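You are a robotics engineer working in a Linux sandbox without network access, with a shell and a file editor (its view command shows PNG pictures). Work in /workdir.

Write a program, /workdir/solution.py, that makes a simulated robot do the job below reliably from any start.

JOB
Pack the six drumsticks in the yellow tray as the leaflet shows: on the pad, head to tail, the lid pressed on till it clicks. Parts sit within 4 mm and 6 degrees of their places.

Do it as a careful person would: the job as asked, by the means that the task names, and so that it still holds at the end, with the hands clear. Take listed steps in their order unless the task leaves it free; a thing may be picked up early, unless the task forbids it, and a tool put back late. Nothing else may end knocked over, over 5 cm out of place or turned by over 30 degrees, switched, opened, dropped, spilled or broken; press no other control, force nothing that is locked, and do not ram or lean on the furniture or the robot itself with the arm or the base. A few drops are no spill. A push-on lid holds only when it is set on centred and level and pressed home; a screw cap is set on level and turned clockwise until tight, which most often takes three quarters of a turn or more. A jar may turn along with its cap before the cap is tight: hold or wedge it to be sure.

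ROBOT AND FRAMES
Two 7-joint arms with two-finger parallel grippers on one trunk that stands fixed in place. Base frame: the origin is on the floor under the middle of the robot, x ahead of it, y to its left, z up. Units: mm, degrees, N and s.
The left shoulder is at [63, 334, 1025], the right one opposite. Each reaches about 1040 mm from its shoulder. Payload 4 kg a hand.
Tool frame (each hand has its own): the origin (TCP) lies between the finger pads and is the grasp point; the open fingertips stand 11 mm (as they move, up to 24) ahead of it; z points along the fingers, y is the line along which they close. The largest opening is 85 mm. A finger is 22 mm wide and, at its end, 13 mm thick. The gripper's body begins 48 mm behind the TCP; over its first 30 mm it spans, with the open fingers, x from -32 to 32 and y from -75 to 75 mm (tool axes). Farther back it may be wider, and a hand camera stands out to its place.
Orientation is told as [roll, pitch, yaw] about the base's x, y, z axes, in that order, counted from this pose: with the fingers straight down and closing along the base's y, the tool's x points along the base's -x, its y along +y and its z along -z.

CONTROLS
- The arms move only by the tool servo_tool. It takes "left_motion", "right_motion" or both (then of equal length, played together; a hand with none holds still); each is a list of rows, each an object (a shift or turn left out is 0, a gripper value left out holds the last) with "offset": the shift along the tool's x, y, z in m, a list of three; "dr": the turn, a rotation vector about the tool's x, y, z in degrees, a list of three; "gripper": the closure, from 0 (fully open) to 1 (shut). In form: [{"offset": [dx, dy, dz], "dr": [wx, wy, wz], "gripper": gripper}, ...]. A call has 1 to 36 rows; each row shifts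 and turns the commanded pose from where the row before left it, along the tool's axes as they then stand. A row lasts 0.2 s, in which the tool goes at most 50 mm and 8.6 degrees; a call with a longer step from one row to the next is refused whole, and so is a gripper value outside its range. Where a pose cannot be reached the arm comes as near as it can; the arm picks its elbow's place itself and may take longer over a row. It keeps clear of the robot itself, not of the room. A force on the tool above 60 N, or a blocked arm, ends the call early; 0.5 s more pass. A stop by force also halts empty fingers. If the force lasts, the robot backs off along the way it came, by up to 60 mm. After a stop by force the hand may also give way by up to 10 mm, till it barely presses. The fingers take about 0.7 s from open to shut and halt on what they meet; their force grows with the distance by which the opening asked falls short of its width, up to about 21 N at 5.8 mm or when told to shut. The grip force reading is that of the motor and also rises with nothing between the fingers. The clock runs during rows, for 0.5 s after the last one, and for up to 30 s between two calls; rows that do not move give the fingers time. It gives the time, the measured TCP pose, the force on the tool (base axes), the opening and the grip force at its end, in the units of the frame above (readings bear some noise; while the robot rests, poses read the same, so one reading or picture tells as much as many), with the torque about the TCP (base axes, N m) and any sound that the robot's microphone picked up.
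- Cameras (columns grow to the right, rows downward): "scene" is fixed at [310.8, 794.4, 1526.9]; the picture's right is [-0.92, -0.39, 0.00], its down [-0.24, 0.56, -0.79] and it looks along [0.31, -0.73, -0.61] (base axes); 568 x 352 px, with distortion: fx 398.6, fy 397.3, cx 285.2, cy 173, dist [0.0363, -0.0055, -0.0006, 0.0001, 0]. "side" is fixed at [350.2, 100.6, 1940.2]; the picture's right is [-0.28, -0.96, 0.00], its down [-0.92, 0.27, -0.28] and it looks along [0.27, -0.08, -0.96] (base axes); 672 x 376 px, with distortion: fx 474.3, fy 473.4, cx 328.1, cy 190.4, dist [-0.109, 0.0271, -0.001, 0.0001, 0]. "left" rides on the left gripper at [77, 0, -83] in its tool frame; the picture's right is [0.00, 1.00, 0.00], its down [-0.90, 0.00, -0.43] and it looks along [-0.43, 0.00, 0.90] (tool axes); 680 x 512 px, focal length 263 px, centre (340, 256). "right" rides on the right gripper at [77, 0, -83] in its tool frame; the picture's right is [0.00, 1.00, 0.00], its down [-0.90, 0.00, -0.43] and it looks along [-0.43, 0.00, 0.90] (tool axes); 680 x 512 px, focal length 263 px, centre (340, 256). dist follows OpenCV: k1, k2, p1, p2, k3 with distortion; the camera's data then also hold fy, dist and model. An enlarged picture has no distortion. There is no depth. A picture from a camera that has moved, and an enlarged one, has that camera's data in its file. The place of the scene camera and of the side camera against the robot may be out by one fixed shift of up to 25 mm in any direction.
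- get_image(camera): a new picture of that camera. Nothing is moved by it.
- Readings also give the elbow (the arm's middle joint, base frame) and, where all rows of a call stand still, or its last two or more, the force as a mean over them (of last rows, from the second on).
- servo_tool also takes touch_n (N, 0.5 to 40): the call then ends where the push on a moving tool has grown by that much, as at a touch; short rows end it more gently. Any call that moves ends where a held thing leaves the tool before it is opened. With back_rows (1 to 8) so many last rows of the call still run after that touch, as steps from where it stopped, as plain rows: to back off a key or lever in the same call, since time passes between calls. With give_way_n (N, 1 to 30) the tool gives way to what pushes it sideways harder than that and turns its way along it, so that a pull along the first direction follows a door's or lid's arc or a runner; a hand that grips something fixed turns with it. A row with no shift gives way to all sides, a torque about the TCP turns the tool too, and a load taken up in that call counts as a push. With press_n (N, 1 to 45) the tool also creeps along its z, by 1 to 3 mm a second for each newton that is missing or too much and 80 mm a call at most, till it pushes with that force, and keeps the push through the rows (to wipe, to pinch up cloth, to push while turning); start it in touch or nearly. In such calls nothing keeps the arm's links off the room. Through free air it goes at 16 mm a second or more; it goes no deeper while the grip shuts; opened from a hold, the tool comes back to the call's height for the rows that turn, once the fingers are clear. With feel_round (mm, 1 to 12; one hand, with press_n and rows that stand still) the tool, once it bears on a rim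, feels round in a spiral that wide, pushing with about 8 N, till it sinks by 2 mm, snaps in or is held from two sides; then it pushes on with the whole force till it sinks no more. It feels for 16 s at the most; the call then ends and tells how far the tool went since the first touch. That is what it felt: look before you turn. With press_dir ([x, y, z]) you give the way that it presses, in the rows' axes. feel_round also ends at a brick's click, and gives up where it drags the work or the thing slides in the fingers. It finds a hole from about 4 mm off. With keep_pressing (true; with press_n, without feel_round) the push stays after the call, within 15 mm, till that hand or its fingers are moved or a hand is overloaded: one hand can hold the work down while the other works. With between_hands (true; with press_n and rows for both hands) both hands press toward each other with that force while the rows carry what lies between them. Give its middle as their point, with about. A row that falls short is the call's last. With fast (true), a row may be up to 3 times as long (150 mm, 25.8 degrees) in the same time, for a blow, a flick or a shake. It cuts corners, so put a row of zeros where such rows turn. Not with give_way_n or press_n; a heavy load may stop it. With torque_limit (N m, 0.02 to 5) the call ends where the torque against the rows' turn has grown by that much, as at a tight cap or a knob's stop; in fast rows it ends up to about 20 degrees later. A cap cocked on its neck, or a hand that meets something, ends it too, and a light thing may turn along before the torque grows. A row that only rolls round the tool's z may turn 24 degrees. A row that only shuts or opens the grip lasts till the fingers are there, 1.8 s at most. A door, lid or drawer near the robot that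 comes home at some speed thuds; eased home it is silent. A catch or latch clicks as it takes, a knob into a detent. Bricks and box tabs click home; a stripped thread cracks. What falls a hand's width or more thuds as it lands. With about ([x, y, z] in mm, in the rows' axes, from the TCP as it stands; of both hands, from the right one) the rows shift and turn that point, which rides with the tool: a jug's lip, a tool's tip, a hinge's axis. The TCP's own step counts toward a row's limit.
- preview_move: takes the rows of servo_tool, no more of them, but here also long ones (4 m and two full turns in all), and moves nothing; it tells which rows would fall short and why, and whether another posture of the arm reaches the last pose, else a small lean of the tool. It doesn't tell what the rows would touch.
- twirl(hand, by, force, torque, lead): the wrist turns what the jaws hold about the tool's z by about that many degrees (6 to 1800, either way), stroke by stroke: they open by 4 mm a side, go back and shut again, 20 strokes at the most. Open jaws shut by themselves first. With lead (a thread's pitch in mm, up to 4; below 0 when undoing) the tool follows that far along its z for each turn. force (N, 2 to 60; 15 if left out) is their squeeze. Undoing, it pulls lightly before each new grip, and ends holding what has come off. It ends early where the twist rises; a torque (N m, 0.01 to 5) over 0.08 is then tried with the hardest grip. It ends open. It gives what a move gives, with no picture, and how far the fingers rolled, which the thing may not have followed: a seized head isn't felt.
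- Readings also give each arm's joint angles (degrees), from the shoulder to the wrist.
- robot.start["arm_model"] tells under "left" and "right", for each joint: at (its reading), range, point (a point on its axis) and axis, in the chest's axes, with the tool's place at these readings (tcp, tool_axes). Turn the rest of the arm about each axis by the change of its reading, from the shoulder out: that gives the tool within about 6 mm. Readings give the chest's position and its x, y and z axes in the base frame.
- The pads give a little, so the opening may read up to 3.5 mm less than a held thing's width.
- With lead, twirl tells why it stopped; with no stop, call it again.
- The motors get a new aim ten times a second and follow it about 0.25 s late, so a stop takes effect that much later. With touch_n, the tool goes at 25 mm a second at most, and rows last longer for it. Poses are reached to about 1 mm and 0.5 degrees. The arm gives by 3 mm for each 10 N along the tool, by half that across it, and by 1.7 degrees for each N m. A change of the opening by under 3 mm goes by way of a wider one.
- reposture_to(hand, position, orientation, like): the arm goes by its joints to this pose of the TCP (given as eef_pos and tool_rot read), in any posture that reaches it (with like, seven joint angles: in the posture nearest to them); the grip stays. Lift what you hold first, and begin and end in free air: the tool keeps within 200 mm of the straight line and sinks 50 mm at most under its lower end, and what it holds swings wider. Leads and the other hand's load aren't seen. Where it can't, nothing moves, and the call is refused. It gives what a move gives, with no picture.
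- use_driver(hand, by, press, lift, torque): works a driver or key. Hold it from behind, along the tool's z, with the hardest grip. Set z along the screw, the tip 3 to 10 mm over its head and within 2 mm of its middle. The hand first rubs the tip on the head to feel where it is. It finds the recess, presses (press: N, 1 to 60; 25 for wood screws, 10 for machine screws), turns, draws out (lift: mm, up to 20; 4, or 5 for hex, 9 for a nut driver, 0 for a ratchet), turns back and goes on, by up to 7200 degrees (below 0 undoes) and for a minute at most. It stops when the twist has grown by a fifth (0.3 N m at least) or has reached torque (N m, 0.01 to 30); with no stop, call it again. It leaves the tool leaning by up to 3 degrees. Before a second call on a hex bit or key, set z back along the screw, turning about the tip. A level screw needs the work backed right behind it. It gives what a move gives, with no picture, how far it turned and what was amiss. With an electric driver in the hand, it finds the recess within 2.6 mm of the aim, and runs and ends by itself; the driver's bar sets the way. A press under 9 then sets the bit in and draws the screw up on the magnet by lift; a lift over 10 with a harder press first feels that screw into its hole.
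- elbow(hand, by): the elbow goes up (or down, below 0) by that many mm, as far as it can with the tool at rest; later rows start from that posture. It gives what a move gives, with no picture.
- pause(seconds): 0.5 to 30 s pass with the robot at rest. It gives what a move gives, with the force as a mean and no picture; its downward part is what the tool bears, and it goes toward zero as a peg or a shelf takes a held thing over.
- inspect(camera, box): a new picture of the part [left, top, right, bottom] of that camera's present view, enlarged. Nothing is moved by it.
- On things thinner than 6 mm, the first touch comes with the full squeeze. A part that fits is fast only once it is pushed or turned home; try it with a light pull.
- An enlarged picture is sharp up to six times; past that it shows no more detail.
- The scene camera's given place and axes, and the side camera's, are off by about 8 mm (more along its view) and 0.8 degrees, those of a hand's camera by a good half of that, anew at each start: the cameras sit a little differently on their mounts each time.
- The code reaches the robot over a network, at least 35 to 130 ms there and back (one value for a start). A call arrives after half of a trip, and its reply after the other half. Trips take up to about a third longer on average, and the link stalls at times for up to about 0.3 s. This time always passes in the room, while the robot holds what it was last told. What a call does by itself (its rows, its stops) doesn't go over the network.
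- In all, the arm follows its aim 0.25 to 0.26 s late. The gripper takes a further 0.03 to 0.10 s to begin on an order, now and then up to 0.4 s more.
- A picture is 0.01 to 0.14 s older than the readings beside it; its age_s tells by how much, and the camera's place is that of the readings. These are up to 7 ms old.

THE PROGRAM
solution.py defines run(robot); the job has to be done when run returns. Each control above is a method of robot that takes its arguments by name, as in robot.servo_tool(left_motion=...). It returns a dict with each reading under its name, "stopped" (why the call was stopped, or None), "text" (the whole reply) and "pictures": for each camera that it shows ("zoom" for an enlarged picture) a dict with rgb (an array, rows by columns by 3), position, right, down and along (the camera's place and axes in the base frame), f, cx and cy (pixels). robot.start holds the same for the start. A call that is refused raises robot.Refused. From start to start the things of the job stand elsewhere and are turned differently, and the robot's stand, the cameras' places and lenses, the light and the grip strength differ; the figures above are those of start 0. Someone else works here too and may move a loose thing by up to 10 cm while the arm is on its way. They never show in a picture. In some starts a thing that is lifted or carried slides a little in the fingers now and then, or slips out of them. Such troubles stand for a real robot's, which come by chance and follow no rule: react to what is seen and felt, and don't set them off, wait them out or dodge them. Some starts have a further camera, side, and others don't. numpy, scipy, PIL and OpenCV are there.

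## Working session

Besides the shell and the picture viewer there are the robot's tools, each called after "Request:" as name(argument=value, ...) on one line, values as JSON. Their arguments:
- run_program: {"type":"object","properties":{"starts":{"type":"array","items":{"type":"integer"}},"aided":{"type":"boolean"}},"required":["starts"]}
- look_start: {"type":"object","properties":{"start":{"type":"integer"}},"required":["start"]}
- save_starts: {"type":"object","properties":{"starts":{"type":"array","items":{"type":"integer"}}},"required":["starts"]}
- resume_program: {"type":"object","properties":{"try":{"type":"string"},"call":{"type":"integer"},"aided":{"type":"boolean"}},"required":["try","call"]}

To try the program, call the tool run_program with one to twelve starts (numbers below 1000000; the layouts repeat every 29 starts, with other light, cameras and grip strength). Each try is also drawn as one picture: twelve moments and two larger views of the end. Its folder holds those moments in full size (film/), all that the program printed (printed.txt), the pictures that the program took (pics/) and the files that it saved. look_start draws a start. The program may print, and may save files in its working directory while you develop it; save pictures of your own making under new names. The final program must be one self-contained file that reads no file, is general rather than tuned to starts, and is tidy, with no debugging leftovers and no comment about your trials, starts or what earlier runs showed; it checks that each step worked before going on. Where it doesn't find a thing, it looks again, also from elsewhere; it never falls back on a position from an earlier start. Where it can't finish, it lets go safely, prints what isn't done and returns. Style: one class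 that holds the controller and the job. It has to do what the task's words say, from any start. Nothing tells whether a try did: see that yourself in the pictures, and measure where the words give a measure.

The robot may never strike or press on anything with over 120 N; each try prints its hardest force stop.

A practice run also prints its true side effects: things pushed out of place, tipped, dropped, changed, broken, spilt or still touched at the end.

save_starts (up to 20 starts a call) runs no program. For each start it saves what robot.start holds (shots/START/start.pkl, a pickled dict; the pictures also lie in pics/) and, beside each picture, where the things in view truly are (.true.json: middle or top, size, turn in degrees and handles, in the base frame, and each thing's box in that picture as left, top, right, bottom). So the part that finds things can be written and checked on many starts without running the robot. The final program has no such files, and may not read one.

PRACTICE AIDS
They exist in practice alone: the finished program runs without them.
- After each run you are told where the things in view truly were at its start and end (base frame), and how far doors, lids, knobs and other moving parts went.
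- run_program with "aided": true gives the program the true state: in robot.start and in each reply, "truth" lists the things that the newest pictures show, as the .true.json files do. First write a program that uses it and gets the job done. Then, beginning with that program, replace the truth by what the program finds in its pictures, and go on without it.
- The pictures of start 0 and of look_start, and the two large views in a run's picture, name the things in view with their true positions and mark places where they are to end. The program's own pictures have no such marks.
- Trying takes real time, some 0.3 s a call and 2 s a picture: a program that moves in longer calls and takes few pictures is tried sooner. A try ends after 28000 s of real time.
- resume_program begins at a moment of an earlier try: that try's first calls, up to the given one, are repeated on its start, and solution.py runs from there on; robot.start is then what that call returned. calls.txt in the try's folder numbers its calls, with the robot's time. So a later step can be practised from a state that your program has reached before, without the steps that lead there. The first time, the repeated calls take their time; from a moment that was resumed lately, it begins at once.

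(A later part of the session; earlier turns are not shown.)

```bash
cd /workdir; wc -l dev/sol.py dev/wrap.py; sed -n 1,420p dev/sol.py
```

```text
 1310 dev/sol.py
  118 dev/wrap.py
 1428 total
"""Packs six drumsticks head to tail on the pad in the yellow tray and presses the lid on.

All seeing is done with the two hand cameras: a thing is spotted by its colour in a top view and
then measured by fitting its outline to the edges in the picture. Lengths are in mm and angles in
degrees. A pose is a 4 x 4 matrix, in the base frame unless said otherwise. A thing's own frame
has its origin under its middle, z up and x along its length (a drumstick's towards its knob).
"""
from dataclasses import dataclass, replace
from itertools import product
from types import SimpleNamespace as Record

import cv2
import numpy as np
from numpy.linalg import inv, norm
from scipy import ndimage
from scipy.interpolate import PchipInterpolator
from scipy.optimize import least_squares, linear_sum_assignment
from scipy.spatial.transform import Rotation


# ---------------------------------------------------------------------------------- geometry

def turn(vector):
    return Rotation.from_rotvec(np.array(vector, float), degrees=True).as_matrix()


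def frame(position=(0, 0, 0), rotation=np.eye(3)):
    pose = np.zeros(np.broadcast_shapes(np.shape(position)[:-1], rotation.shape[:-2]) + (4, 4))
    pose[..., :3, :3], pose[..., :3, 3], pose[..., 3, 3] = rotation, position, 1
    return pose


def flat(x, y, z, yaw):
    return frame((x, y, z), turn((0, 0, yaw)))


def nudge(step):
    """The pose given by a shift and a rotation vector."""
    return frame(step[:3], turn(step[3:]))


def gap(start, end):
    """The shift and rotation vector from one pose to another, in the axes of the first."""
    step = inv(start) @ end
    return np.r_[step[:3, 3], Rotation.from_matrix(step[:3, :3]).as_rotvec(degrees=True)]


def near(first, second, distance, angle=180):
    step = gap(first, second)
    return norm(step[:3]) <= distance and norm(step[3:]) <= angle


def raised(pose, height):
    return frame((0, 0, height)) @ pose


def moved(pose, points):
    return points @ np.swapaxes(pose[..., :3, :3], -1, -2) + pose[..., None, :3, 3]


def unit(vectors):
    return vectors / np.maximum(norm(vectors, axis=-1, keepdims=True), 1e-9)


def box(xs, ys, zs):
    return np.array(list(product(xs, ys, zs)), float)


def wrap(angle):
    return (angle + 180) % 360 - 180


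def heading(vector):
    return np.degrees(np.arctan2(vector[..., 1], vector[..., 0]))


def pointing(yaw, lean):
    """Tool axes: fingers down, turned by yaw, then leant by a level rotation vector."""
    return turn(np.asarray(lean) @ np.eye(3)[:2]) @ turn(np.multiply.outer(yaw, UP)) @ DOWN


def slopes(poses):
    """The angles by which the x and the y axis point upwards."""
    return np.degrees(np.arcsin(poses[..., 2, :2].clip(-1, 1)))


def yaw_and_lean(pose):
    lean = unit(np.cross(-UP, pose[:3, 2])) * np.degrees(np.arccos(np.clip(-pose[2, 2], -1, 1)))
    return heading((turn(-lean) @ pose[:3, :3] @ DOWN)[:, 0]), lean[:2]


def fingertip(opening):
    """How far the fingertips stand ahead of the TCP."""
    return np.sqrt(57.1 ** 2 - (opening / 2 - 5) ** 2) - 32


def slab(size, rim=None):
    """Points on a box's top or, with rim, on its rim and on a floor inside at that height."""
    half = np.divide(size[:2], 2)
    points = box(*(np.linspace(-side, side, int(side / 1.5)) for side in half), size[2:])
    if rim:
        points[(np.abs(points[:, :2]) < half - 5).all(1), 2] = rim
    return points


def drumstick_skin():
    """Points and normals of a drumstick's surface, as a grid of rings along its length."""
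    x, half_width, half_height, middle = np.array([
        (-62.5, 0, 0, 18), (-61.5, 6.3, 6.1, 18), (-59, 11.6, 10.8, 18), (-55, 16.1, 14.3, 18),
        (-49, 19.6, 16.7, 18.1), (-42, 22.2, 17.5, 18.2), (-34, 22.7, 17.7, 18.3),
        (-25, 22.2, 17.1, 18.3), (-15, 20.2, 15.9, 17.9), (-5, 16.9, 13.5, 17.1),
        (5, 13.8, 11.1, 15.9), (15, 11.1, 9.2, 14.5), (25, 8.9, 7.6, 13.1), (35, 7.8, 6.7, 11.9),
        (43, 8.4, 7.3, 11.2), (49, 9.9, 8.1, 10.8), (54, 11.9, 9.1, 10.5), (58, 10.9, 8.2, 10.3),
        (61, 7.9, 6.1, 10.2), (62.5, 0, 0, 10.1)]).T
    along, around = np.linspace(0, np.pi, 49)[1:-1, None], np.linspace(0, 2 * np.pi, 25)
    a, b, z = (PchipInterpolator(np.arccos(x / x[0]), values)(along)
               for values in (half_width, half_height, middle))
    cos, sin = np.cos(around), np.sin(around)
    points = np.dstack([x[0] * np.cos(along) + 0 * cos, a * cos, z + b * sin])
    ring = np.dstack([0 * a * cos, -a * sin, b * cos])
    return points, unit(np.cross(ring, np.gradient(points, axis=0)))


# --------------------------------------------------------------------------------- the robot

UP = np.array([0, 0, 1.0])
DOWN = np.diag([-1.0, 1.0, -1.0])
SIDES = {'left': 1, 'right': -1}
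SHOULDER = np.array([60, 330, 1025.0])
UPPER_ARM, FOREARM, WRIST = 420.8, 314.3, 309.5
EASY_JOINTS = [0, 15, 0, 80, 0, 90, 0]
CAMERA = frame((77, 0, -83), turn((0, -25.47, 0)) @ turn((0, 0, 90)))
HAND_HULL = np.vstack([box((98,), (-22, 22), (-70, -105)), box((60,), (-22, 22), (-60,)),
                       box((-32, 32), (-75, 75), (-48,)), box((-45, 80), (-48, 48), (-170,))])

# -------------------------------------------------------------------------------- the things

TRAY = (241.7, 143.7, 30)
TRAY_FLOOR = 7
PAD = (180, 56, 3)
LID = (250, 152, 47.5)
LABEL = (100, 40)
STRIPE = 11.7
SKIN, SKIN_NORMALS = drumstick_skin()
SPINE = frame((-34, 0, 18.3), turn((0, 5, 0)))   # the line about which a drumstick rolls
ROLLS = (0, 31, -31)                             # a drumstick also comes to rest rolled

# What the fingertips keep off: they may touch a floor, but pass a little over all else.
SURFACES = {'tray': slab((*TRAY[:2], TRAY[2] + 1), TRAY_FLOOR), 'pad': slab(PAD),
            'lid': slab((*LID[:2], 40)), 'drumstick': SKIN.reshape(-1, 3) + 1.5 * UP}

# For each part: its bounding box; the points where the fingers may hold it, the best first; its
# width there; how far the fingertips go past such a point, and by how much less they may; the
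# opening they come with; the leans that the grasp allows; and the distance and angle from its
# place beyond which the part is set again.
PARTS = {
    'pad': Record(size=PAD, holds=[(x, 0, 1.5) for x in (0, 30, -30, 60, -60)], width=56, bite=3,
                  spare=2.5, opening=72, pitches=range(-35, 36, 5), rolls=[0], tolerance=(2.3, 2.2)),
    'drumstick': Record(size=(125, 46, 36), holds=[(-31, 0, 18.3)], width=45.5, bite=2.5, spare=6,
                        opening=62, pitches=range(-35, 36, 5), rolls=range(-15, 16, 5),
                        tolerance=(2.9, 4.5)),
    'lid': Record(size=LID, holds=[(0, 0, 42)], width=46, bite=5, spare=0, opening=66,
                  pitches=range(-20, 21, 5), rolls=range(-6, 7, 2), tolerance=(3.9, 3)),
}

# The leaflet's steps, each with its place in the tray's frame: the pad, three drumsticks one
# way, three the other way between them, and the lid.
STEPS = [Record(kind='pad', place=flat(0, 0, 4, 0)),
         *(Record(kind='drumstick', place=flat(36.6 * (slot - 2.5), -2 * way, TRAY_FLOOR, 90 * way))
           for slot, way in ((0, 1), (2, 1), (4, 1), (1, -1), (3, -1), (5, -1))),
         Record(kind='lid', place=flat(0, 0, 24, 0))]

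COUNTER_HEIGHTS = np.arange(750, 930, 25)   # the heights at which the tray is sought at first
LIFT = 60                # parts are carried this far over their places
CLOSE = 12               # the height of the last aim before a part goes in
SQUEEZE = 15             # the fingers are told to close by this much more than a part's width
STRADDLE = 76            # the opening with which the fingertips stand on the pad to slide it
DRIFT = 0.1              # a dropped drumstick slips towards its head by this share of the drop
RELAY = 45               # the cost of setting a part down on the way and taking it anew

# Weights of a picture's channels (yellow, white, red, warm, bright) that fall off at an edge.
YELLOW_EDGE, WHITE_EDGE, RED_EDGE = np.eye(5)[:3]
SKIN_EDGE = np.array([0, 0.6, 1.5, 1.5, 0.5])
TRACE_STEP = 0.25
OUTLINE_TRUST = {'tray': 0.5, 'pad': 3, 'drumstick': 0.3, 'lid': 5}

# How far a pose may be from its guess: along the thing's x, y, z and about them.
ROUGH = np.array([8, 8, 8, 3, 4, 7])
FALLEN = np.array([5, 5, 6, 4, 5, 4])
LYING = np.array([5, 5, 3, 1.5, 2, 4])
HELD = np.array([4, 3, 4, 2, 5, 3])
STANDING = np.array([3, 3, 1, 0.1, 0.1, 1.5])


@dataclass
class Job:
    """One move of a part by one hand."""
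    kind: str
    hand: str
    pose: np.ndarray            # where the part lies
    grasp: np.ndarray           # the tool's pose in the part's frame
    target: np.ndarray
    cost: float
    place: np.ndarray = None    # the target in the tray's frame, if the part is being packed
    sliding: bool = False


class Packer:
    """The controller and the job."""

    def __init__(self, robot):
        self.robot, self.state = robot, robot.start
        self.random = np.random.default_rng(0)
        self.mount = {hand: np.eye(4) for hand in SIDES}     # each camera's error on its mount
        self.shift = {hand: np.zeros(3) for hand in SIDES}   # makes both cameras agree
        self.bias = {hand: np.zeros(3) for hand in SIDES}    # from the reading to the camera's tool
        self.balance = {}
        self.parked = set()
        self.job = self.load = None
        self.clicked = False
        self.counter = self.tray = self.leaflet = None
        self.loose = {kind: [] for kind in PARTS}
        self.rests = {kind: [] for kind in PARTS}            # where parts lay before they were taken
        self.packed = set()
        self.misses = []                                     # grasps that came to nothing
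        self.lost_at = None
        self.begun = 0
        self.surveys = 0

    # ------------------------------------------------------------------------------ moving

    def call(self, control, **arguments):
        self.state = getattr(self.robot, control)(**arguments)
        self.clicked |= any(word in str(self.state.get('heard')) for word in ('snap', 'click'))
        return self.state

    def reading(self, hand):
        angles = Rotation.from_euler('xyz', self.state[f'{hand}_tool_rot'], degrees=True)
        return frame(self.state[f'{hand}_eef_pos'], angles.as_matrix() @ DOWN)

    def tool(self, hand):
        return frame(self.shift[hand] + self.bias[hand]) @ self.reading(hand)

    def opening(self, hand):
        return self.state[f'{hand}_gripper_width']

    def roll(self, hand):
        return -SIDES[hand] * self.state[f'{hand}_joint angles'][6]

    def grip(self, hand, opening):
        closure = float(np.clip((85.3 - opening) / 84.7, 0, 1))
        self.call('servo_tool', **{f'{hand}_motion': [{'gripper': closure}]})

    @staticmethod
    def posture(hand, poses):
        """With the elbow up: the wrist's distance and bearing, its bend and its roll."""
        fingers = poses[..., :3, 2]
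        reach = poses[..., :3, 3] - WRIST * fingers - SHOULDER * (1, SIDES[hand], 1)
        span, along = norm(reach, axis=-1, keepdims=True), unit(reach)
        cos = np.clip((span ** 2 + FOREARM ** 2 - UPPER_ARM ** 2) / (2 * span * FOREARM), -1, 1)
        forearm = cos * along - np.sqrt(1 - cos ** 2) * unit(UP - along[..., 2:] * along)
        hinge = np.einsum('...i,...ij->...j', np.cross(forearm, fingers), poses[..., :3, :3])
        return Record(span=span[..., 0], bearing=heading(reach),
                      bend=np.degrees(np.arccos((forearm * fingers).sum(-1))),
                      roll=np.degrees(np.arctan2(hinge[..., 0], -hinge[..., 1])))

    def strain(self, hand, poses):
        """0 for easy poses, 1 at the arm's limits and more beyond them."""
        arm = self.posture(hand, poses)
        return np.max([0 * arm.span, (arm.span - 695) / 32, (arm.bend - 100) / 13,
                       (45 - arm.bend) / 10, (np.abs(arm.roll) - 140) / 28], axis=0)

    def room(self, poses, points=HAND_HULL):
        """How far these points of the tool keep from the leaflet."""
        if self.leaflet is None:
            return np.full(poses.shape[:-2], np.inf)
        return moved(inv(self.leaflet) @ poses, points)[..., 2].min(-1)

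    def effort(self, hand, poses):
        """What it costs to go to these poses; infinite where the hand can't or mustn't."""
        strain, room = self.strain(hand, poses), self.room(poses)
        free = (room > 8) & (moved(poses, HAND_HULL)[..., 2].min(-1) > self.counter + 50)
        return np.where(free & (strain < 1), 12 * strain ** 2 + np.maximum(25 - room, 0), np.inf)

    @staticmethod
    def shares(distance, angle, stride):
        """The progress after each row of a move that starts and ends gently."""
        count = int(np.ceil(max(distance / stride, angle / 7.5, 1e-3)))
        steps = np.ones(count) if count < 3 else np.r_[0.5, np.ones(count - 1), 0.5]
        return np.cumsum(steps) / steps.sum()

    def route(self, hand, start, roll, goal, loaded):
        """Poses along a way to the goal that suits the wrist and keeps off the leaflet."""
        (yaw, lean), (end_yaw, end_lean) = yaw_and_lean(start), yaw_and_lean(goal)
        first, last = self.posture(hand, start), self.posture(hand, goal)
        swing = last.bearing - first.bearing + last.roll - roll
        swing += wrap(end_yaw - yaw - swing)
        shift = goal[:3, 3] - start[:3, 3]
        angle = abs(swing) + norm(end_lean - lean)
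        hull = HAND_HULL
        if loaded:
            x, y, z = PARTS[loaded.kind].size
            corners = box((-x / 2, x / 2), (-y / 2, y / 2), (0, z))
            hull = np.vstack([hull, moved(loaded.held, corners)])
        ways = []
        for back, up in ((0, 0), (25, 10), (50, 20), (80, 35), (120, 50), (160, 70)):
            share = self.shares(norm(shift) + 2.5 * back, angle, 30 if loaded else 40)
            bow = np.outer(np.sin(np.pi * share), (-back, 0, up))
            if loaded:
                slant = gap(start, frame(rotation=turn(-swing * UP)) @ goal)[3:]
                axes = turn(np.outer(share * swing, UP)) @ start[:3, :3] @ turn(np.outer(share, slant))
            else:
                axes = pointing(yaw + share * swing, lean + np.outer(share, end_lean - lean))
            poses = frame(start[:3, 3] + np.outer(share, shift) + bow, axes)
            room, strain = self.room(poses, hull), self.strain(hand, poses)
            spare = min(25, self.room(start, hull) - 2, room[-1] - 2)
            detour = back / (12 if loaded else 200)     # a load should stay over the counter
            ways.append((max(spare - room.min(), 0) + 100 * max(strain.max() - 1, 0) + detour, poses))
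        return min(ways, key=lambda way: way[0])[1]

    @staticmethod
    def rows(start, poses):
        steps = (gap(a, b) for a, b in zip([start, *poses], poses))
        return [{'offset': (step[:3] / 1000).tolist(), 'dr': step[3:].tolist()} for step in steps]

    def follow(self, hand, poses, **limits):
        """Goes through the poses; False if something stopped the arm or it fell short."""
        self.parked.discard(hand)
        rows = self.rows(self.tool(hand), poses)
        for first in range(0, len(rows), 36):
            if first and not near(self.tool(hand), poses[first - 1], 15, 6):
                return False
            if self.call('servo_tool', **{f'{hand}_motion': rows[first:first + 36]}, **limits)['stopped']:
                return False
        return True

    def can_follow(self, hand, poses):
        try:
            reply = self.robot.preview_move(**{f'{hand}_motion': self.rows(self.tool(hand), poses)})
        except self.robot.Refused:
            return False
        return 'fall short' not in reply['text']

    def glide(self, hand, goal, stride=15, **limits):
        """A short, straight move."""
        start = self.tool(hand)
        step = gap(start, goal)
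        shares = self.shares(norm(step[:3]), 2 * norm(step[3:]), stride)
        return self.follow(hand, [start @ nudge(share * step) for share in shares], **limits)

    def settle(self, hand, goal, touch=5):
        """Goes to the goal gently and exactly; False if the hand meets something."""
        for _ in range(4):
            if near(self.tool(hand), goal, 0.7, 0.4):
                break
            if not self.glide(hand, goal, stride=5, touch_n=touch):
                return False
        return True

    def travel(self, hand, goal):
        """A long move through free air; tells whether the hand got there."""
        done = self.follow(hand, self.route(hand, self.tool(hand), self.roll(hand), goal, self.load))
        return done and near(self.tool(hand), goal, 10, 4)

    def park(self, hand):
        """Takes the hand out of the way and eases the arm's posture."""
        if hand in self.parked:
            return
        position = np.array([400, 400 * SIDES[hand], 1120.0])
        home = frame(position, pointing(180, (0, 0)))
        self.travel(hand, home)
        joints = self.state[f'{hand}_joint angles']
        if joints[1] < 0 or abs(joints[4]) > 25 or not near(self.tool(hand), home, 15, 5):
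            try:
                self.call('reposture_to', hand=hand, position=position.tolist(),
                          orientation=[0, 0, 180], like=EASY_JOINTS)
            except self.robot.Refused:
                pass
        self.parked.add(hand)

    @staticmethod
    def other(hand):
        return 'left' if hand == 'right' else 'right'

    def make_way(self, hand):
        self.park(self.other(hand))

    # ------------------------------------------------------------------------------ seeing

    def look(self, hand):
        """A picture of the hand's camera, with its colours balanced and the gripper masked."""
        shot = self.robot.get_image(camera=hand)['pictures'][hand]
        axes = Rotation.from_matrix(np.array([shot['right'], shot['down'], shot['along']]).T)
        rgb = cv2.GaussianBlur(shot['rgb'].astype(np.float32), (0, 0), 0.8)
        if hand not in self.balance:
            top, low = rgb.max(2), rgb.min(2)
            grey = rgb[(low > 50) & (top < 240) & (low > 0.7 * top)]
            self.balance[hand] = np.median(grey.mean(1, keepdims=True) / grey, axis=0)
        rgb = np.minimum(rgb * self.balance[hand], 255 * self.balance[hand].min())
        r, g, b = rgb.transpose(2, 0, 1)
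        yellow = np.minimum(r, g) - b
        picture = Record(hand=hand, given=frame(shot['position'], axes.as_matrix()), rgb=rgb,
                         f=shot['f'], centre=np.array([shot['cx'], shot['cy']]) - 0.5,
                         channels=np.dstack([yellow, rgb.min(2), r - g, r - b, r, yellow / (r + 20)]),
                         tints=self.tints(rgb), clear=np.ones(r.shape, np.float32))
        self.bias[hand] = (picture.given @ inv(CAMERA) - self.reading(hand))[:3, 3]
        half, tip = self.opening(hand) / 2, fingertip(self.opening(hand))
        pieces = (box((-11, 10), (half, half + 8), (tip, tip - 38)),
                  box((-12, 12), (half + 5, half + 16), (tip - 22, tip - 45)),
                  np.vstack([box((12,), (half + 8, half + 20), (tip - 38,)),
                             box((-7, 9), (half + 38,), (tip - 50, tip - 62))]),
                  np.vstack([box((19,), (half - 2, half + 14), (tip - 42,)), box((19,), (6, 36), (-80,))]),
                  box((13,), (half / 2 + 28, 110), (-54, -80)),
                  box((32,), (0, 40), (-57, -85)))
        for piece, side in product(pieces, (1, -1)):
            self.cover(picture, moved(self.tool(hand), piece * (1, side, 1)))
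        return picture

    @staticmethod
    def tints(rgb):
```

```bash
cd /workdir; sed -n 420,860p dev/sol.py
```

```text
    def tints(rgb):
        """How much each pixel has each thing's colour, from 0 to 1."""
        r, g, b = rgb.transpose(2, 0, 1) / (rgb.max(2) + 10)
        white = rgb.min(2)
        values = {'tray': (np.minimum(r, g) - b - 0.12) / 0.25,
                  'pad': np.minimum(white / np.percentile(white, 97), (white / (rgb.max(2) + 10) - 0.45) / 0.2),
                  'lid': (r - np.maximum(g, b) - 0.25) / 0.25,
                  'drumstick': np.min([(r - b - 0.03) / 0.12, (r - g - 0.35 * (r - b)) / 0.03,
                                       (0.55 - r + g) / 0.1], axis=0)}
        return {kind: value.clip(0, 1).astype(np.float32) for kind, value in values.items()}

    def camera(self, picture):
        return frame(self.shift[picture.hand]) @ picture.given @ self.mount[picture.hand]

    def project(self, picture, points):
        """Pixels of points; those behind the camera land far outside the picture."""
        local = moved(inv(self.camera(picture)), points)
        pixels = picture.f * local[..., :2] / np.maximum(local[..., 2:], 1) + picture.centre
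        return np.where(local[..., 2:] > 1, pixels.clip(-9000, 9000), -9000).astype(np.float32)

    def cover(self, picture, points):
        """Masks the part of a picture that a body with these corners hides."""
        hull = cv2.convexHull(self.project(picture, points).round().astype(np.int32))
        cv2.fillConvexPoly(picture.clear, hull, 0)
        cv2.polylines(picture.clear, [hull], True, 0, 3)

    @staticmethod
    def outline(kind, eye):
        """A thing's outline as seen from a point in its frame: points, normals and edge colours."""
        if kind == 'drumstick':
            facing = (SKIN_NORMALS * (SKIN - eye)).sum(-1)
            both = np.dstack([SKIN, SKIN_NORMALS])
            found = []
            for a, b in ((np.s_[:-1], np.s_[1:]), (np.s_[:, :-1], np.s_[:, 1:])):
                turns = facing[a] * facing[b] < 0
                share = facing[a][turns] / (facing[a][turns] - facing[b][turns])
                found.append(both[a][turns] + share[:, None] * (both[b][turns] - both[a][turns]))
            found = np.vstack(found)
            return found[:, :3], unit(found[:, 3:]), np.tile(SKIN_EDGE, (len(found), 1))
        if kind == 'lid':
            x, y = np.divide(LABEL, 2)
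            top, line, corner = LID[2], y - STRIPE, 2
            edges = [((-x, line), (-x, -y), WHITE_EDGE), ((-x, -y), (x, -y), WHITE_EDGE),
                     ((x, -y), (x, line), WHITE_EDGE), ((x, line), (x, y), RED_EDGE),
                     ((x, y), (-x, y), RED_EDGE), ((-x, y), (-x, line), RED_EDGE),
                     ((-x, line), (x, line), RED_EDGE)]
        else:
            size, colour, corner = (TRAY, YELLOW_EDGE, 14) if kind == 'tray' else (PAD, WHITE_EDGE, 3)
            x, y, top = np.divide(size, (2, 2, 1))
            corners = [(-x, -y), (x, -y), (x, y), (-x, y)]
            edges = [(corners[side - 1], corners[side], colour) for side in range(4)]
        points, normals, colours = [], [], []
        for start, end, colour in edges:
            start, end = np.r_[start, top], np.r_[end, top]
            length, along = norm(end - start), unit(end - start)
            if kind == 'tray' and (eye - start) @ np.cross(along, UP) > 0:
                start[2] = top / 2
            stations = np.linspace(corner, length - corner, int(8 + length / 8))
            points.append(start + np.outer(stations, along))
            normals += [unit(np.cross(along, eye - start))] * len(stations)
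            colours += [colour] * len(stations)
        return np.vstack(points), np.array(normals), np.array(colours)

    def trace(self, kind, pose, pictures, offsets):
        """For the outline's points in view: the edge strength at offsets across the outline,
        how a step of the pose shifts them, how exact they are and the tint inside them.
        Also the share in view."""
        traces, in_view = [], 0
        for picture in pictures:
            eye = (inv(pose) @ self.camera(picture))[:3, 3]
            points, normals, colours = self.outline(kind, eye)
            pixels = self.project(picture, moved(pose, points[:, None] + offsets[:, None] * normals[:, None]))
            clear = cv2.remap(picture.clear, pixels, None, cv2.INTER_LINEAR) > 0.99
            shown = clear[:, len(offsets) // 2]
            if shown.mean() < 0.2:
                continue
            grain = norm(points - eye, axis=1) / picture.f
            blur = max(0.8 * np.median(grain) / TRACE_STEP, 1)
            values = cv2.remap(picture.channels, pixels, None, cv2.INTER_LINEAR, None, cv2.BORDER_REPLICATE)
            fall = -4 * blur * ndimage.gaussian_filter1d(values, blur, axis=1, order=1, mode='nearest')
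            strength = (fall[..., :5] * colours[:, None]).max(2)
            slack = 0.3 + 0.7 * grain
            if kind == 'tray':
                # Shade inside the tray dims its yellow without paling it. Where the camera sees
                # a wall from outside, the outline may lie anywhere between its top and its foot.
                strength = np.minimum(strength, 500 * fall[..., 5])
                slack += 18 * np.maximum(-normals[:, 2], 0)
            strength = strength.clip(0) * clear
            levers = np.hstack([normals, np.radians(np.cross(points, normals))])
            tint = cv2.remap(picture.tints[kind], pixels[:, :1], None, cv2.INTER_LINEAR)[:, 0]
            traces.append((strength[shown], levers[shown], slack[shown], tint[shown]))
            in_view = max(in_view, shown.mean())
        return [np.concatenate(column) for column in zip(*traces)], in_view

    def fit(self, kind, guess, pictures, spread):
        """The pose near the guess whose outline lies best on the pictures' edges, with the share
        of the outline that edges support and the weight of each of its degrees of freedom."""
        result = Record(pose=guess, support=0, in_view=0)
        for search in (1, 0.4, 0):
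            middle = int((4 + 2 * search * (spread[:3].max() + spread[3:].max())) / TRACE_STEP)
            offsets = np.arange(-middle, middle + 1) * TRACE_STEP
            traces, in_view = self.trace(kind, result.pose, pictures, offsets)
            if not traces:
                return Record(pose=guess, support=0, in_view=0)
            strength, levers, slack, tint = traces
            peaks = strength >= ndimage.maximum_filter1d(strength, 5, axis=1)
            edges = peaks * strength ** 2 / (strength ** 2 + 12 ** 2)
            strayed = gap(guess, result.pose)
            step = self.best_step(edges, levers, search, strayed, spread) if search else np.zeros(6)
            for width in (3, 3, 2.5, 2, 2, 1.5, 1.5, 1.5):
                misses = (offsets - (levers @ step)[:, None]) / (width * slack[:, None])
                pull = edges * np.exp(-0.5 * misses ** 2)
                weights = OUTLINE_TRUST[kind] * pull.max(1) / slack ** 2
                weight = levers.T @ (weights[:, None] * levers)
                step = np.linalg.solve(weight + np.diag(spread ** -2.0),
                                       levers.T @ (weights * offsets[pull.argmax(1)]) - strayed / spread ** 2)
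            result = Record(pose=result.pose @ nudge(step), support=pull.max(1).mean(),
                            in_view=in_view, weight=weight)
        if kind in ('pad', 'drumstick'):
            result.support *= min(tint.mean() / 0.35, 1)
        return result

    def refit(self, kind, guess, pictures, spread, others=()):
        """Fits a thing that is most likely at the guess; other poses must fit clearly better."""
        best = self.fit(kind, guess, pictures, spread / 4)
        for starts, scale, enough in ((others, 0.4, 0.92), ((guess, *others), 1, 0.85), ((guess, *others), 2.5, 0.8)):
            if starts and best.support < enough:
                fit = max((self.fit(kind, start, pictures, spread * scale) for start in starts),
                          key=lambda fit: fit.support)
                best = fit if fit.support > best.support + 0.05 else best
        return best

    def locate(self, kind, guess, pictures, spread=LYING):
        """Fits a lying part, trying the ways in which it can rest."""
        pitch, roll = slopes(guess)
        if kind != 'drumstick':
            return self.refit(kind, self.level(guess) if max(abs(pitch), abs(roll)) < 4 else guess, pictures, spread)
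        upright = self.level(self.upright(guess)) if abs(pitch) < 4 else self.upright(guess)
        first, *others = (self.rolled(upright, angle) for angle in sorted(ROLLS, key=lambda angle: abs(angle - roll)))
        return self.refit(kind, first, pictures, spread, others)

    @staticmethod
    def level(pose):
        return flat(*pose[:3, 3], heading(pose[:, 0]))

    @staticmethod
    def rolled(pose, angle):
        return pose @ SPINE @ frame(rotation=turn((angle, 0, 0))) @ inv(SPINE)

    def upright(self, pose):
        return self.rolled(pose, -slopes(pose)[1])

    def laid_flat(self, pose):
        """A drumstick's pose if it lay level and upright with its head where it is."""
        level = self.level(self.upright(pose))
        return frame((pose @ SPINE - level @ SPINE)[:3, 3]) @ level

    def best_step(self, edges, levers, search, strayed, spread):
        """Tries many steps of a pose, ever closer to the best, for the one that meets most edges."""
        points, middle = np.arange(len(edges)), edges.shape[1] // 2
        steps = np.zeros((1, 6))
        for scale in (1, 0.4, 0.2, 0.1):
            jitter = self.random.normal(size=(1200, 6)) * spread * search * scale
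            steps = np.vstack([steps, np.resize(steps, jitter.shape) + jitter])
            width = max(middle * scale / 10, 2)
            field = ndimage.maximum_filter1d(edges, int(2 * width) | 1, axis=1)
            field = ndimage.gaussian_filter1d(field, width, axis=1)
            columns = np.rint(steps @ levers.T / TRACE_STEP + middle).astype(int).clip(0, 2 * middle)
            score = field[points, columns].mean(1) - 0.004 * (((strayed + steps) / spread) ** 2).sum(1)
            steps = steps[np.argsort(-score)[:20]]
        return steps[0]

    def spot(self, kind, picture, height):
        """Scores and rough poses of the places where a thing standing at this height may be."""
        cell = 3
        points, _, colours = self.outline(kind, np.array([0, 0, 1e4]))
        if kind == 'lid':
            points = points[colours @ RED_EDGE > 0]
        points = points[np.argsort(heading(points - points.mean(0)))]
        xs, ys = np.meshgrid(np.arange(330, 1050, cell), np.arange(-810, 810, cell))
        ground = np.dstack([xs, ys, np.full(xs.shape, height + points[:, 2].mean())])
        view = cv2.remap(picture.tints[kind] * picture.clear, self.project(picture, ground), None, cv2.INTER_LINEAR)
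        half = int(norm(points[:, :2], axis=1).max() / cell) + 5
        yaws, scores = np.arange(0, 360 if kind in ('drumstick', 'lid') else 180, 10), []
        for yaw in yaws:
            shape = np.zeros((2 * half + 1, 2 * half + 1), np.uint8)
            corners = moved(flat(0, 0, 0, yaw), points)[:, :2] / cell + half
            cv2.fillPoly(shape, [np.rint(corners).astype(np.int32)], 1)
            inside = shape - cv2.erode(shape, np.ones((15, 15)))
            around = cv2.dilate(shape, np.ones((7, 7))) - shape
            scores.append(cv2.filter2D(view, -1, inside / inside.sum() - around / around.sum(),
                                       borderType=cv2.BORDER_CONSTANT))
        best, turned = np.max(scores, axis=0), np.argmax(scores, axis=0)
        peaks = (best >= ndimage.maximum_filter(best, 11)) & (best > 0.15)
        return [(score, flat(x, y, height, yaw))
                for score, x, y, yaw in zip(best[peaks], xs[peaks], ys[peaks], yaws[turned[peaks]])]

    def find(self, kind, pictures, heights, known=(), wanted=1):
        """Fits of up to so many things of this kind that aren't known yet, the surest first."""
        hints = [hint for picture, height in product(pictures, heights)
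                 for hint in self.spot(kind, picture, height)
                 if self.room(hint[1], np.zeros((1, 3))) > 0]
        tried, fits, found = [], [], []
        for _, pose in sorted(hints, key=lambda hint: -hint[0]):
            plain = [fit.pose for fit in fits if self.sure(fit, 0.88)]
            if len(tried) == 50 or len(plain) == wanted:
                break
            if self.among(pose, tried, 10) or self.among(pose, [*known, *plain], 20):
                continue
            tried.append(pose)
            fit = self.fit(kind, pose, pictures, ROUGH)
            if kind != 'tray' and self.sure(fit, 0.45) and not self.among(fit.pose, [*known, *plain], 25):
                fit = self.locate(kind, fit.pose, pictures, FALLEN)
            if self.sure(fit, 0.7) and not self.among(fit.pose, [*known, *plain], 25):
                fits.append(fit)
        for fit in sorted(fits, key=lambda fit: -fit.support):
            if not self.among(fit.pose, [other.pose for other in found], 25):
                found.append(fit)
        return found[:wanted]

    @staticmethod
    def among(pose, poses, distance):
        """Whether one of the poses lies near this one and along the same line."""
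        return any(norm(pose[:3, 3] - other[:3, 3]) < distance and abs(pose[:3, 0] @ other[:3, 0]) > 0.95
                   for other in poses)

    @staticmethod
    def sure(fit, support=0.55):
        return fit.support > support and fit.in_view > 0.45

    def find_leaflet(self, pictures):
        """Finds the plane of the leaflet's face by matching its print between pictures."""
        sift, rays, cloud = cv2.SIFT_create(2000), [], [np.zeros((0, 3))]
        for picture in pictures:
            grey = picture.rgb.mean(2).astype(np.uint8)
            marks, looks = sift.detectAndCompute(grey, picture.clear.astype(np.uint8))
            pixels = (cv2.KeyPoint_convert(marks) - picture.centre) / picture.f
            camera = self.camera(picture)
            rays.append((camera[:3, 3], unit(np.c_[pixels, np.ones(len(marks))] @ camera[:3, :3].T), looks))
        for (eye, ways, looks), (other_eye, other_ways, other_looks) in zip(rays, rays[1:]):
            pairs = np.array([(best.queryIdx, best.trainIdx)
                              for best, second in cv2.BFMatcher().knnMatch(looks, other_looks, k=2)
                              if best.distance < 0.8 * second.distance], int).reshape(-1, 2)
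            a, b = ways[pairs[:, 0]], other_ways[pairs[:, 1]]
            across = np.cross(a, b)
            depth = (np.cross(other_eye - eye, b) * across).sum(1) / ((across ** 2).sum(1) + 1e-9)
            meet = (np.abs(unit(across) @ (other_eye - eye)) < 5) & (depth > 150) & (depth < 900)
            cloud.append(eye + depth[meet, None] * a[meet])
        cloud = np.vstack(cloud)
        cloud = cloud[cloud[:, 2] > self.counter + 20]
        if len(cloud) < 20:
            return False
        trios = cloud[self.random.integers(len(cloud), size=(2000, 3))]
        normals = unit(np.cross(trios[:, 1] - trios[:, 0], trios[:, 2] - trios[:, 0]))
        on_plane = np.abs(np.einsum('tpi,ti->tp', cloud - trios[:, :1], normals)) < 4
        face = cloud[on_plane[np.argmax(on_plane.sum(1) * (np.abs(normals[:, 0]) > 0.6))]]
        if len(face) < 15:
            return False
        axes = np.linalg.svd(face - face.mean(0), full_matrices=False)[2].T
        self.leaflet = frame(face.mean(0), axes * -np.sign(axes[0, 2]))
        return True

    # ------------------------------------------------------------------- knowing the scene

    def sweep(self):
        """Pictures of the counter from a row of stations, which differ from sweep to sweep."""
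        x, y, z = ((450, 0, 1130), (500, 70, 1080), (410, -60, 1160))[self.surveys % 3]
        self.surveys += 1
        pictures = []
        for hand, side in SIDES.items():
            self.make_way(hand)
            for station in (400, 230, 60)[::side]:
                self.travel(hand, frame((x + 60, side * (station + y), z), pointing(180, (0, -35))))
                pictures.append(self.look(hand))
        return pictures

    def vantages(self, hand, pose, size):
        """Tool poses from which the hand's camera sees the whole of a box from above."""
        count = 6000
        x, y, z = np.divide(size, (2, 2, 1))
        eyes = moved(pose, self.random.uniform((15 - x, 10 - y, 190), (x - 15, y - 10, 300), (count, 3)))
        axes = pointing(self.random.uniform(-180, 180, count), self.random.uniform(-35, 35, (count, 2)))
        poses = frame(eyes - axes @ CAMERA[:3, 3], axes)
        corners = moved(inv(poses @ CAMERA) @ pose, box((-x, x), (-y, y), (z,)))
        right, down = np.moveaxis(corners[..., :2] / corners[..., 2:], -1, 0)
        framed = ((np.abs(right) < 1.15) & (down > -0.85) & (down < 0.3)).all(1) & ((down < 0.1).sum(1) > 2)
        return poses[framed & (self.effort(hand, poses) < 7) & (poses[:, 2, 3] > self.counter + 115)]

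    def views(self, hand, pose, size, count=2):
        """Pictures of a box from above, one after the other and each from somewhere else."""
        poses = self.vantages(hand, pose, size)
        if len(poses) < 5:
            hand = self.other(hand)
            poses = self.vantages(hand, pose, size)
        eyes = (poses @ CAMERA)[:, :3, 3]
        costs = norm(eyes - pose[:3, 3] - 170 * UP, axis=1)
        for _ in range(min(count, len(poses))):
            self.make_way(hand)
            best = np.argmin(costs + np.abs(self.posture(hand, poses).roll - self.roll(hand)) / 2)
            costs += 3 * np.maximum(90 - norm((eyes - eyes[best])[:, :2], axis=1), 0)
            self.travel(hand, poses[best])
            yield self.look(hand)

    def calibrate(self, hand):
        """Finds how the camera sits on its mount, by views of the tray from many sides."""
        self.make_way(hand)
        poses = self.vantages(hand, self.tray, TRAY)
        if len(poses) < 6:
            return False
        traits = np.hstack([poses[:, :3, :3].reshape(-1, 9), poses[:, :3, 3] / 150])
        chosen = [0]
        for _ in range(6):
            chosen.append(norm(traits[:, None] - traits[chosen], axis=2).min(1).argmax())
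        poses = poses[chosen[1:]]
        views = []
        for pose in poses[np.argsort(self.posture(hand, poses).roll)]:
            self.travel(hand, pose)
            picture = self.look(hand)
            fit = self.fit('tray', self.tray, [picture], np.array([8, 8, 8, 1, 1, 2]))
            if not self.sure(fit, 0.8):
                fit = max([fit] + self.find('tray', [picture], COUNTER_HEIGHTS), key=lambda fit: fit.support)
            if not self.sure(fit, 0.8):
                continue
            if not near(fit.pose, self.tray, 30, 6):
                views.clear()
            self.tray = flat(*fit.pose[:3, 3], heading(fit.pose[:, 0]))
            views.append((picture.given, inv(self.camera(picture)) @ fit.pose,
                          np.linalg.cholesky(fit.weight + 1e-6 * np.eye(6)).T))
        if len(views) < 5:
            return False

        def misfit(values):
            mount, tray = nudge(values[:6]), flat(*values[6:])
            return np.concatenate([root @ gap(given @ mount @ seen, tray) for given, seen, root in views]
                                  + [values[:6] / (8, 8, 8, 1, 1, 1)])

        best = least_squares(misfit, np.r_[np.zeros(6), self.tray[:3, 3], heading(self.tray[:, 0])])
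        if norm(best.fun) > 15:
            return False
        self.mount[hand], self.tray = nudge(best.x[:6]), flat(*best.x[6:])
        self.counter = self.tray[2, 3]
        return True

    def track_tray(self, picture, seek=True):
        """Measures the tray anew; if it isn't where it was, seeks it in the whole picture."""
        fit = self.refit('tray', self.tray, [picture], STANDING)
        if seek and not self.sure(fit, 0.65):
            fit = max([fit] + self.find('tray', [picture], [self.counter]), key=lambda fit: fit.support)
        if fit.support < 0.5:
            return False
        step = gap(self.tray, self.standing(fit.pose))
        if not seek or norm(step) < 5:
            step *= np.diag(fit.weight) > 4     # only the directions that the picture shows well
        self.tray = self.tray @ nudge(step)
        return True

    def standing(self, tray):
        """The tray's pose on the counter, with the same end called its front as before."""
        before = heading(self.tray[:, 0])
        return flat(*tray[:2, 3], self.counter, before + wrap(2 * (heading(tray[:, 0]) - before)) / 2)

    def places(self, kind):
        return [self.tray @ STEPS[index].place for index in self.packed if STEPS[index].kind == kind]

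    def take_stock(self, kind, pictures, heights=(8,)):
        """Brings the list of loose parts up to date, as far as the pictures show them."""
        seen, unseen, wanted = [], [], len(self.open_steps(kind))
        for pose in self.loose[kind]:
            fit = self.locate(kind, pose, pictures)
            if fit.in_view < 0.7:
                unseen.append(pose)
            elif self.sure(fit, 0.7) and not self.among(fit.pose, seen + self.places(kind), 20):
                seen.append(fit.pose)
        known = seen + [pose for pose in unseen if not self.among(pose, seen, 25)]
        if len(known) < wanted:
            fits = self.find(kind, pictures, self.counter + np.array(heights),
                             known + self.places(kind), wanted - len(known))
            known += [fit.pose for fit in fits]
        self.loose[kind] = known[:wanted]

    def seek(self, hand, kind, point):
        """Looks for a part that fell or went missing near this point."""
        pictures = list(self.views(hand, flat(*point[:2], self.counter, 0), (170, 170, 30)))
        self.take_stock(kind, pictures, heights=(4, 18, 32))

    def survey(self, kind):
        """Looks over the whole counter for the tray and the loose parts of one kind."""
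        pictures = self.sweep()
        for fit in self.find('tray', pictures, [self.counter]):
            if not near(fit.pose, self.tray, 5):
                self.tray = self.standing(fit.pose)
        self.take_stock(kind, pictures, heights=(4, 24))

    def get_bearings(self):
        """Finds the tray and the leaflet, calibrates both cameras and finds the parts."""
        for _ in range(3):
            pictures = self.sweep()
            trays = [fit for picture in pictures for fit in self.find('tray', [picture], COUNTER_HEIGHTS)]
            if not trays:
                continue
            tray = max(trays, key=lambda fit: fit.support * fit.in_view).pose
            self.tray, self.counter = flat(*tray[:3, 3], heading(tray[:, 0])), tray[2, 3]
            if not self.find_leaflet(pictures):
                continue
            seen = {}
            for hand in ('right', 'left'):
                if self.calibrate(hand) or self.calibrate(hand):
                    seen[hand] = self.tray[:3, 3]
            if len(seen) == 2:
                apart = seen['left'] - seen['right']
                self.shift['right'] = apart if norm(apart) < 4 else apart * UP
                self.find_leaflet(pictures)
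                for kind in PARTS:
                    self.take_stock(kind, pictures)
                return True
        return False

    def refind(self, kind, pose, picture):
        """Measures a loose part anew and puts the list right; None if it isn't there."""
        self.loose[kind] = others = [other for other in self.loose[kind] if other is not pose]
        fit = self.locate(kind, pose, [picture])
        if self.sure(fit, 0.6) and not self.among(fit.pose, others + self.places(kind), 20):
            others.append(fit.pose)
            return fit.pose
        self.take_stock(kind, [picture])
        self.lost_at = pose[:3, 3]
        return None

    def review(self, hand):
        """Looks into the tray and notes which of the parts put there sit in their places."""
        indices = [index for index in range(min(self.begun, len(STEPS) - 1)) if index or self.begun == 1]
        pictures, fits = [], {}
        for picture in self.views(hand, self.tray, TRAY):
            before = self.tray
            if not self.track_tray(picture):
                continue
            pictures = pictures + [picture] if near(before, self.tray, 2) else [picture]
            fits = {index: self.locate(STEPS[index].kind, self.tray @ STEPS[index].place, pictures)
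                    for index in indices}
            if all(self.in_place(index, fit) for index, fit in fits.items()):
                break
```

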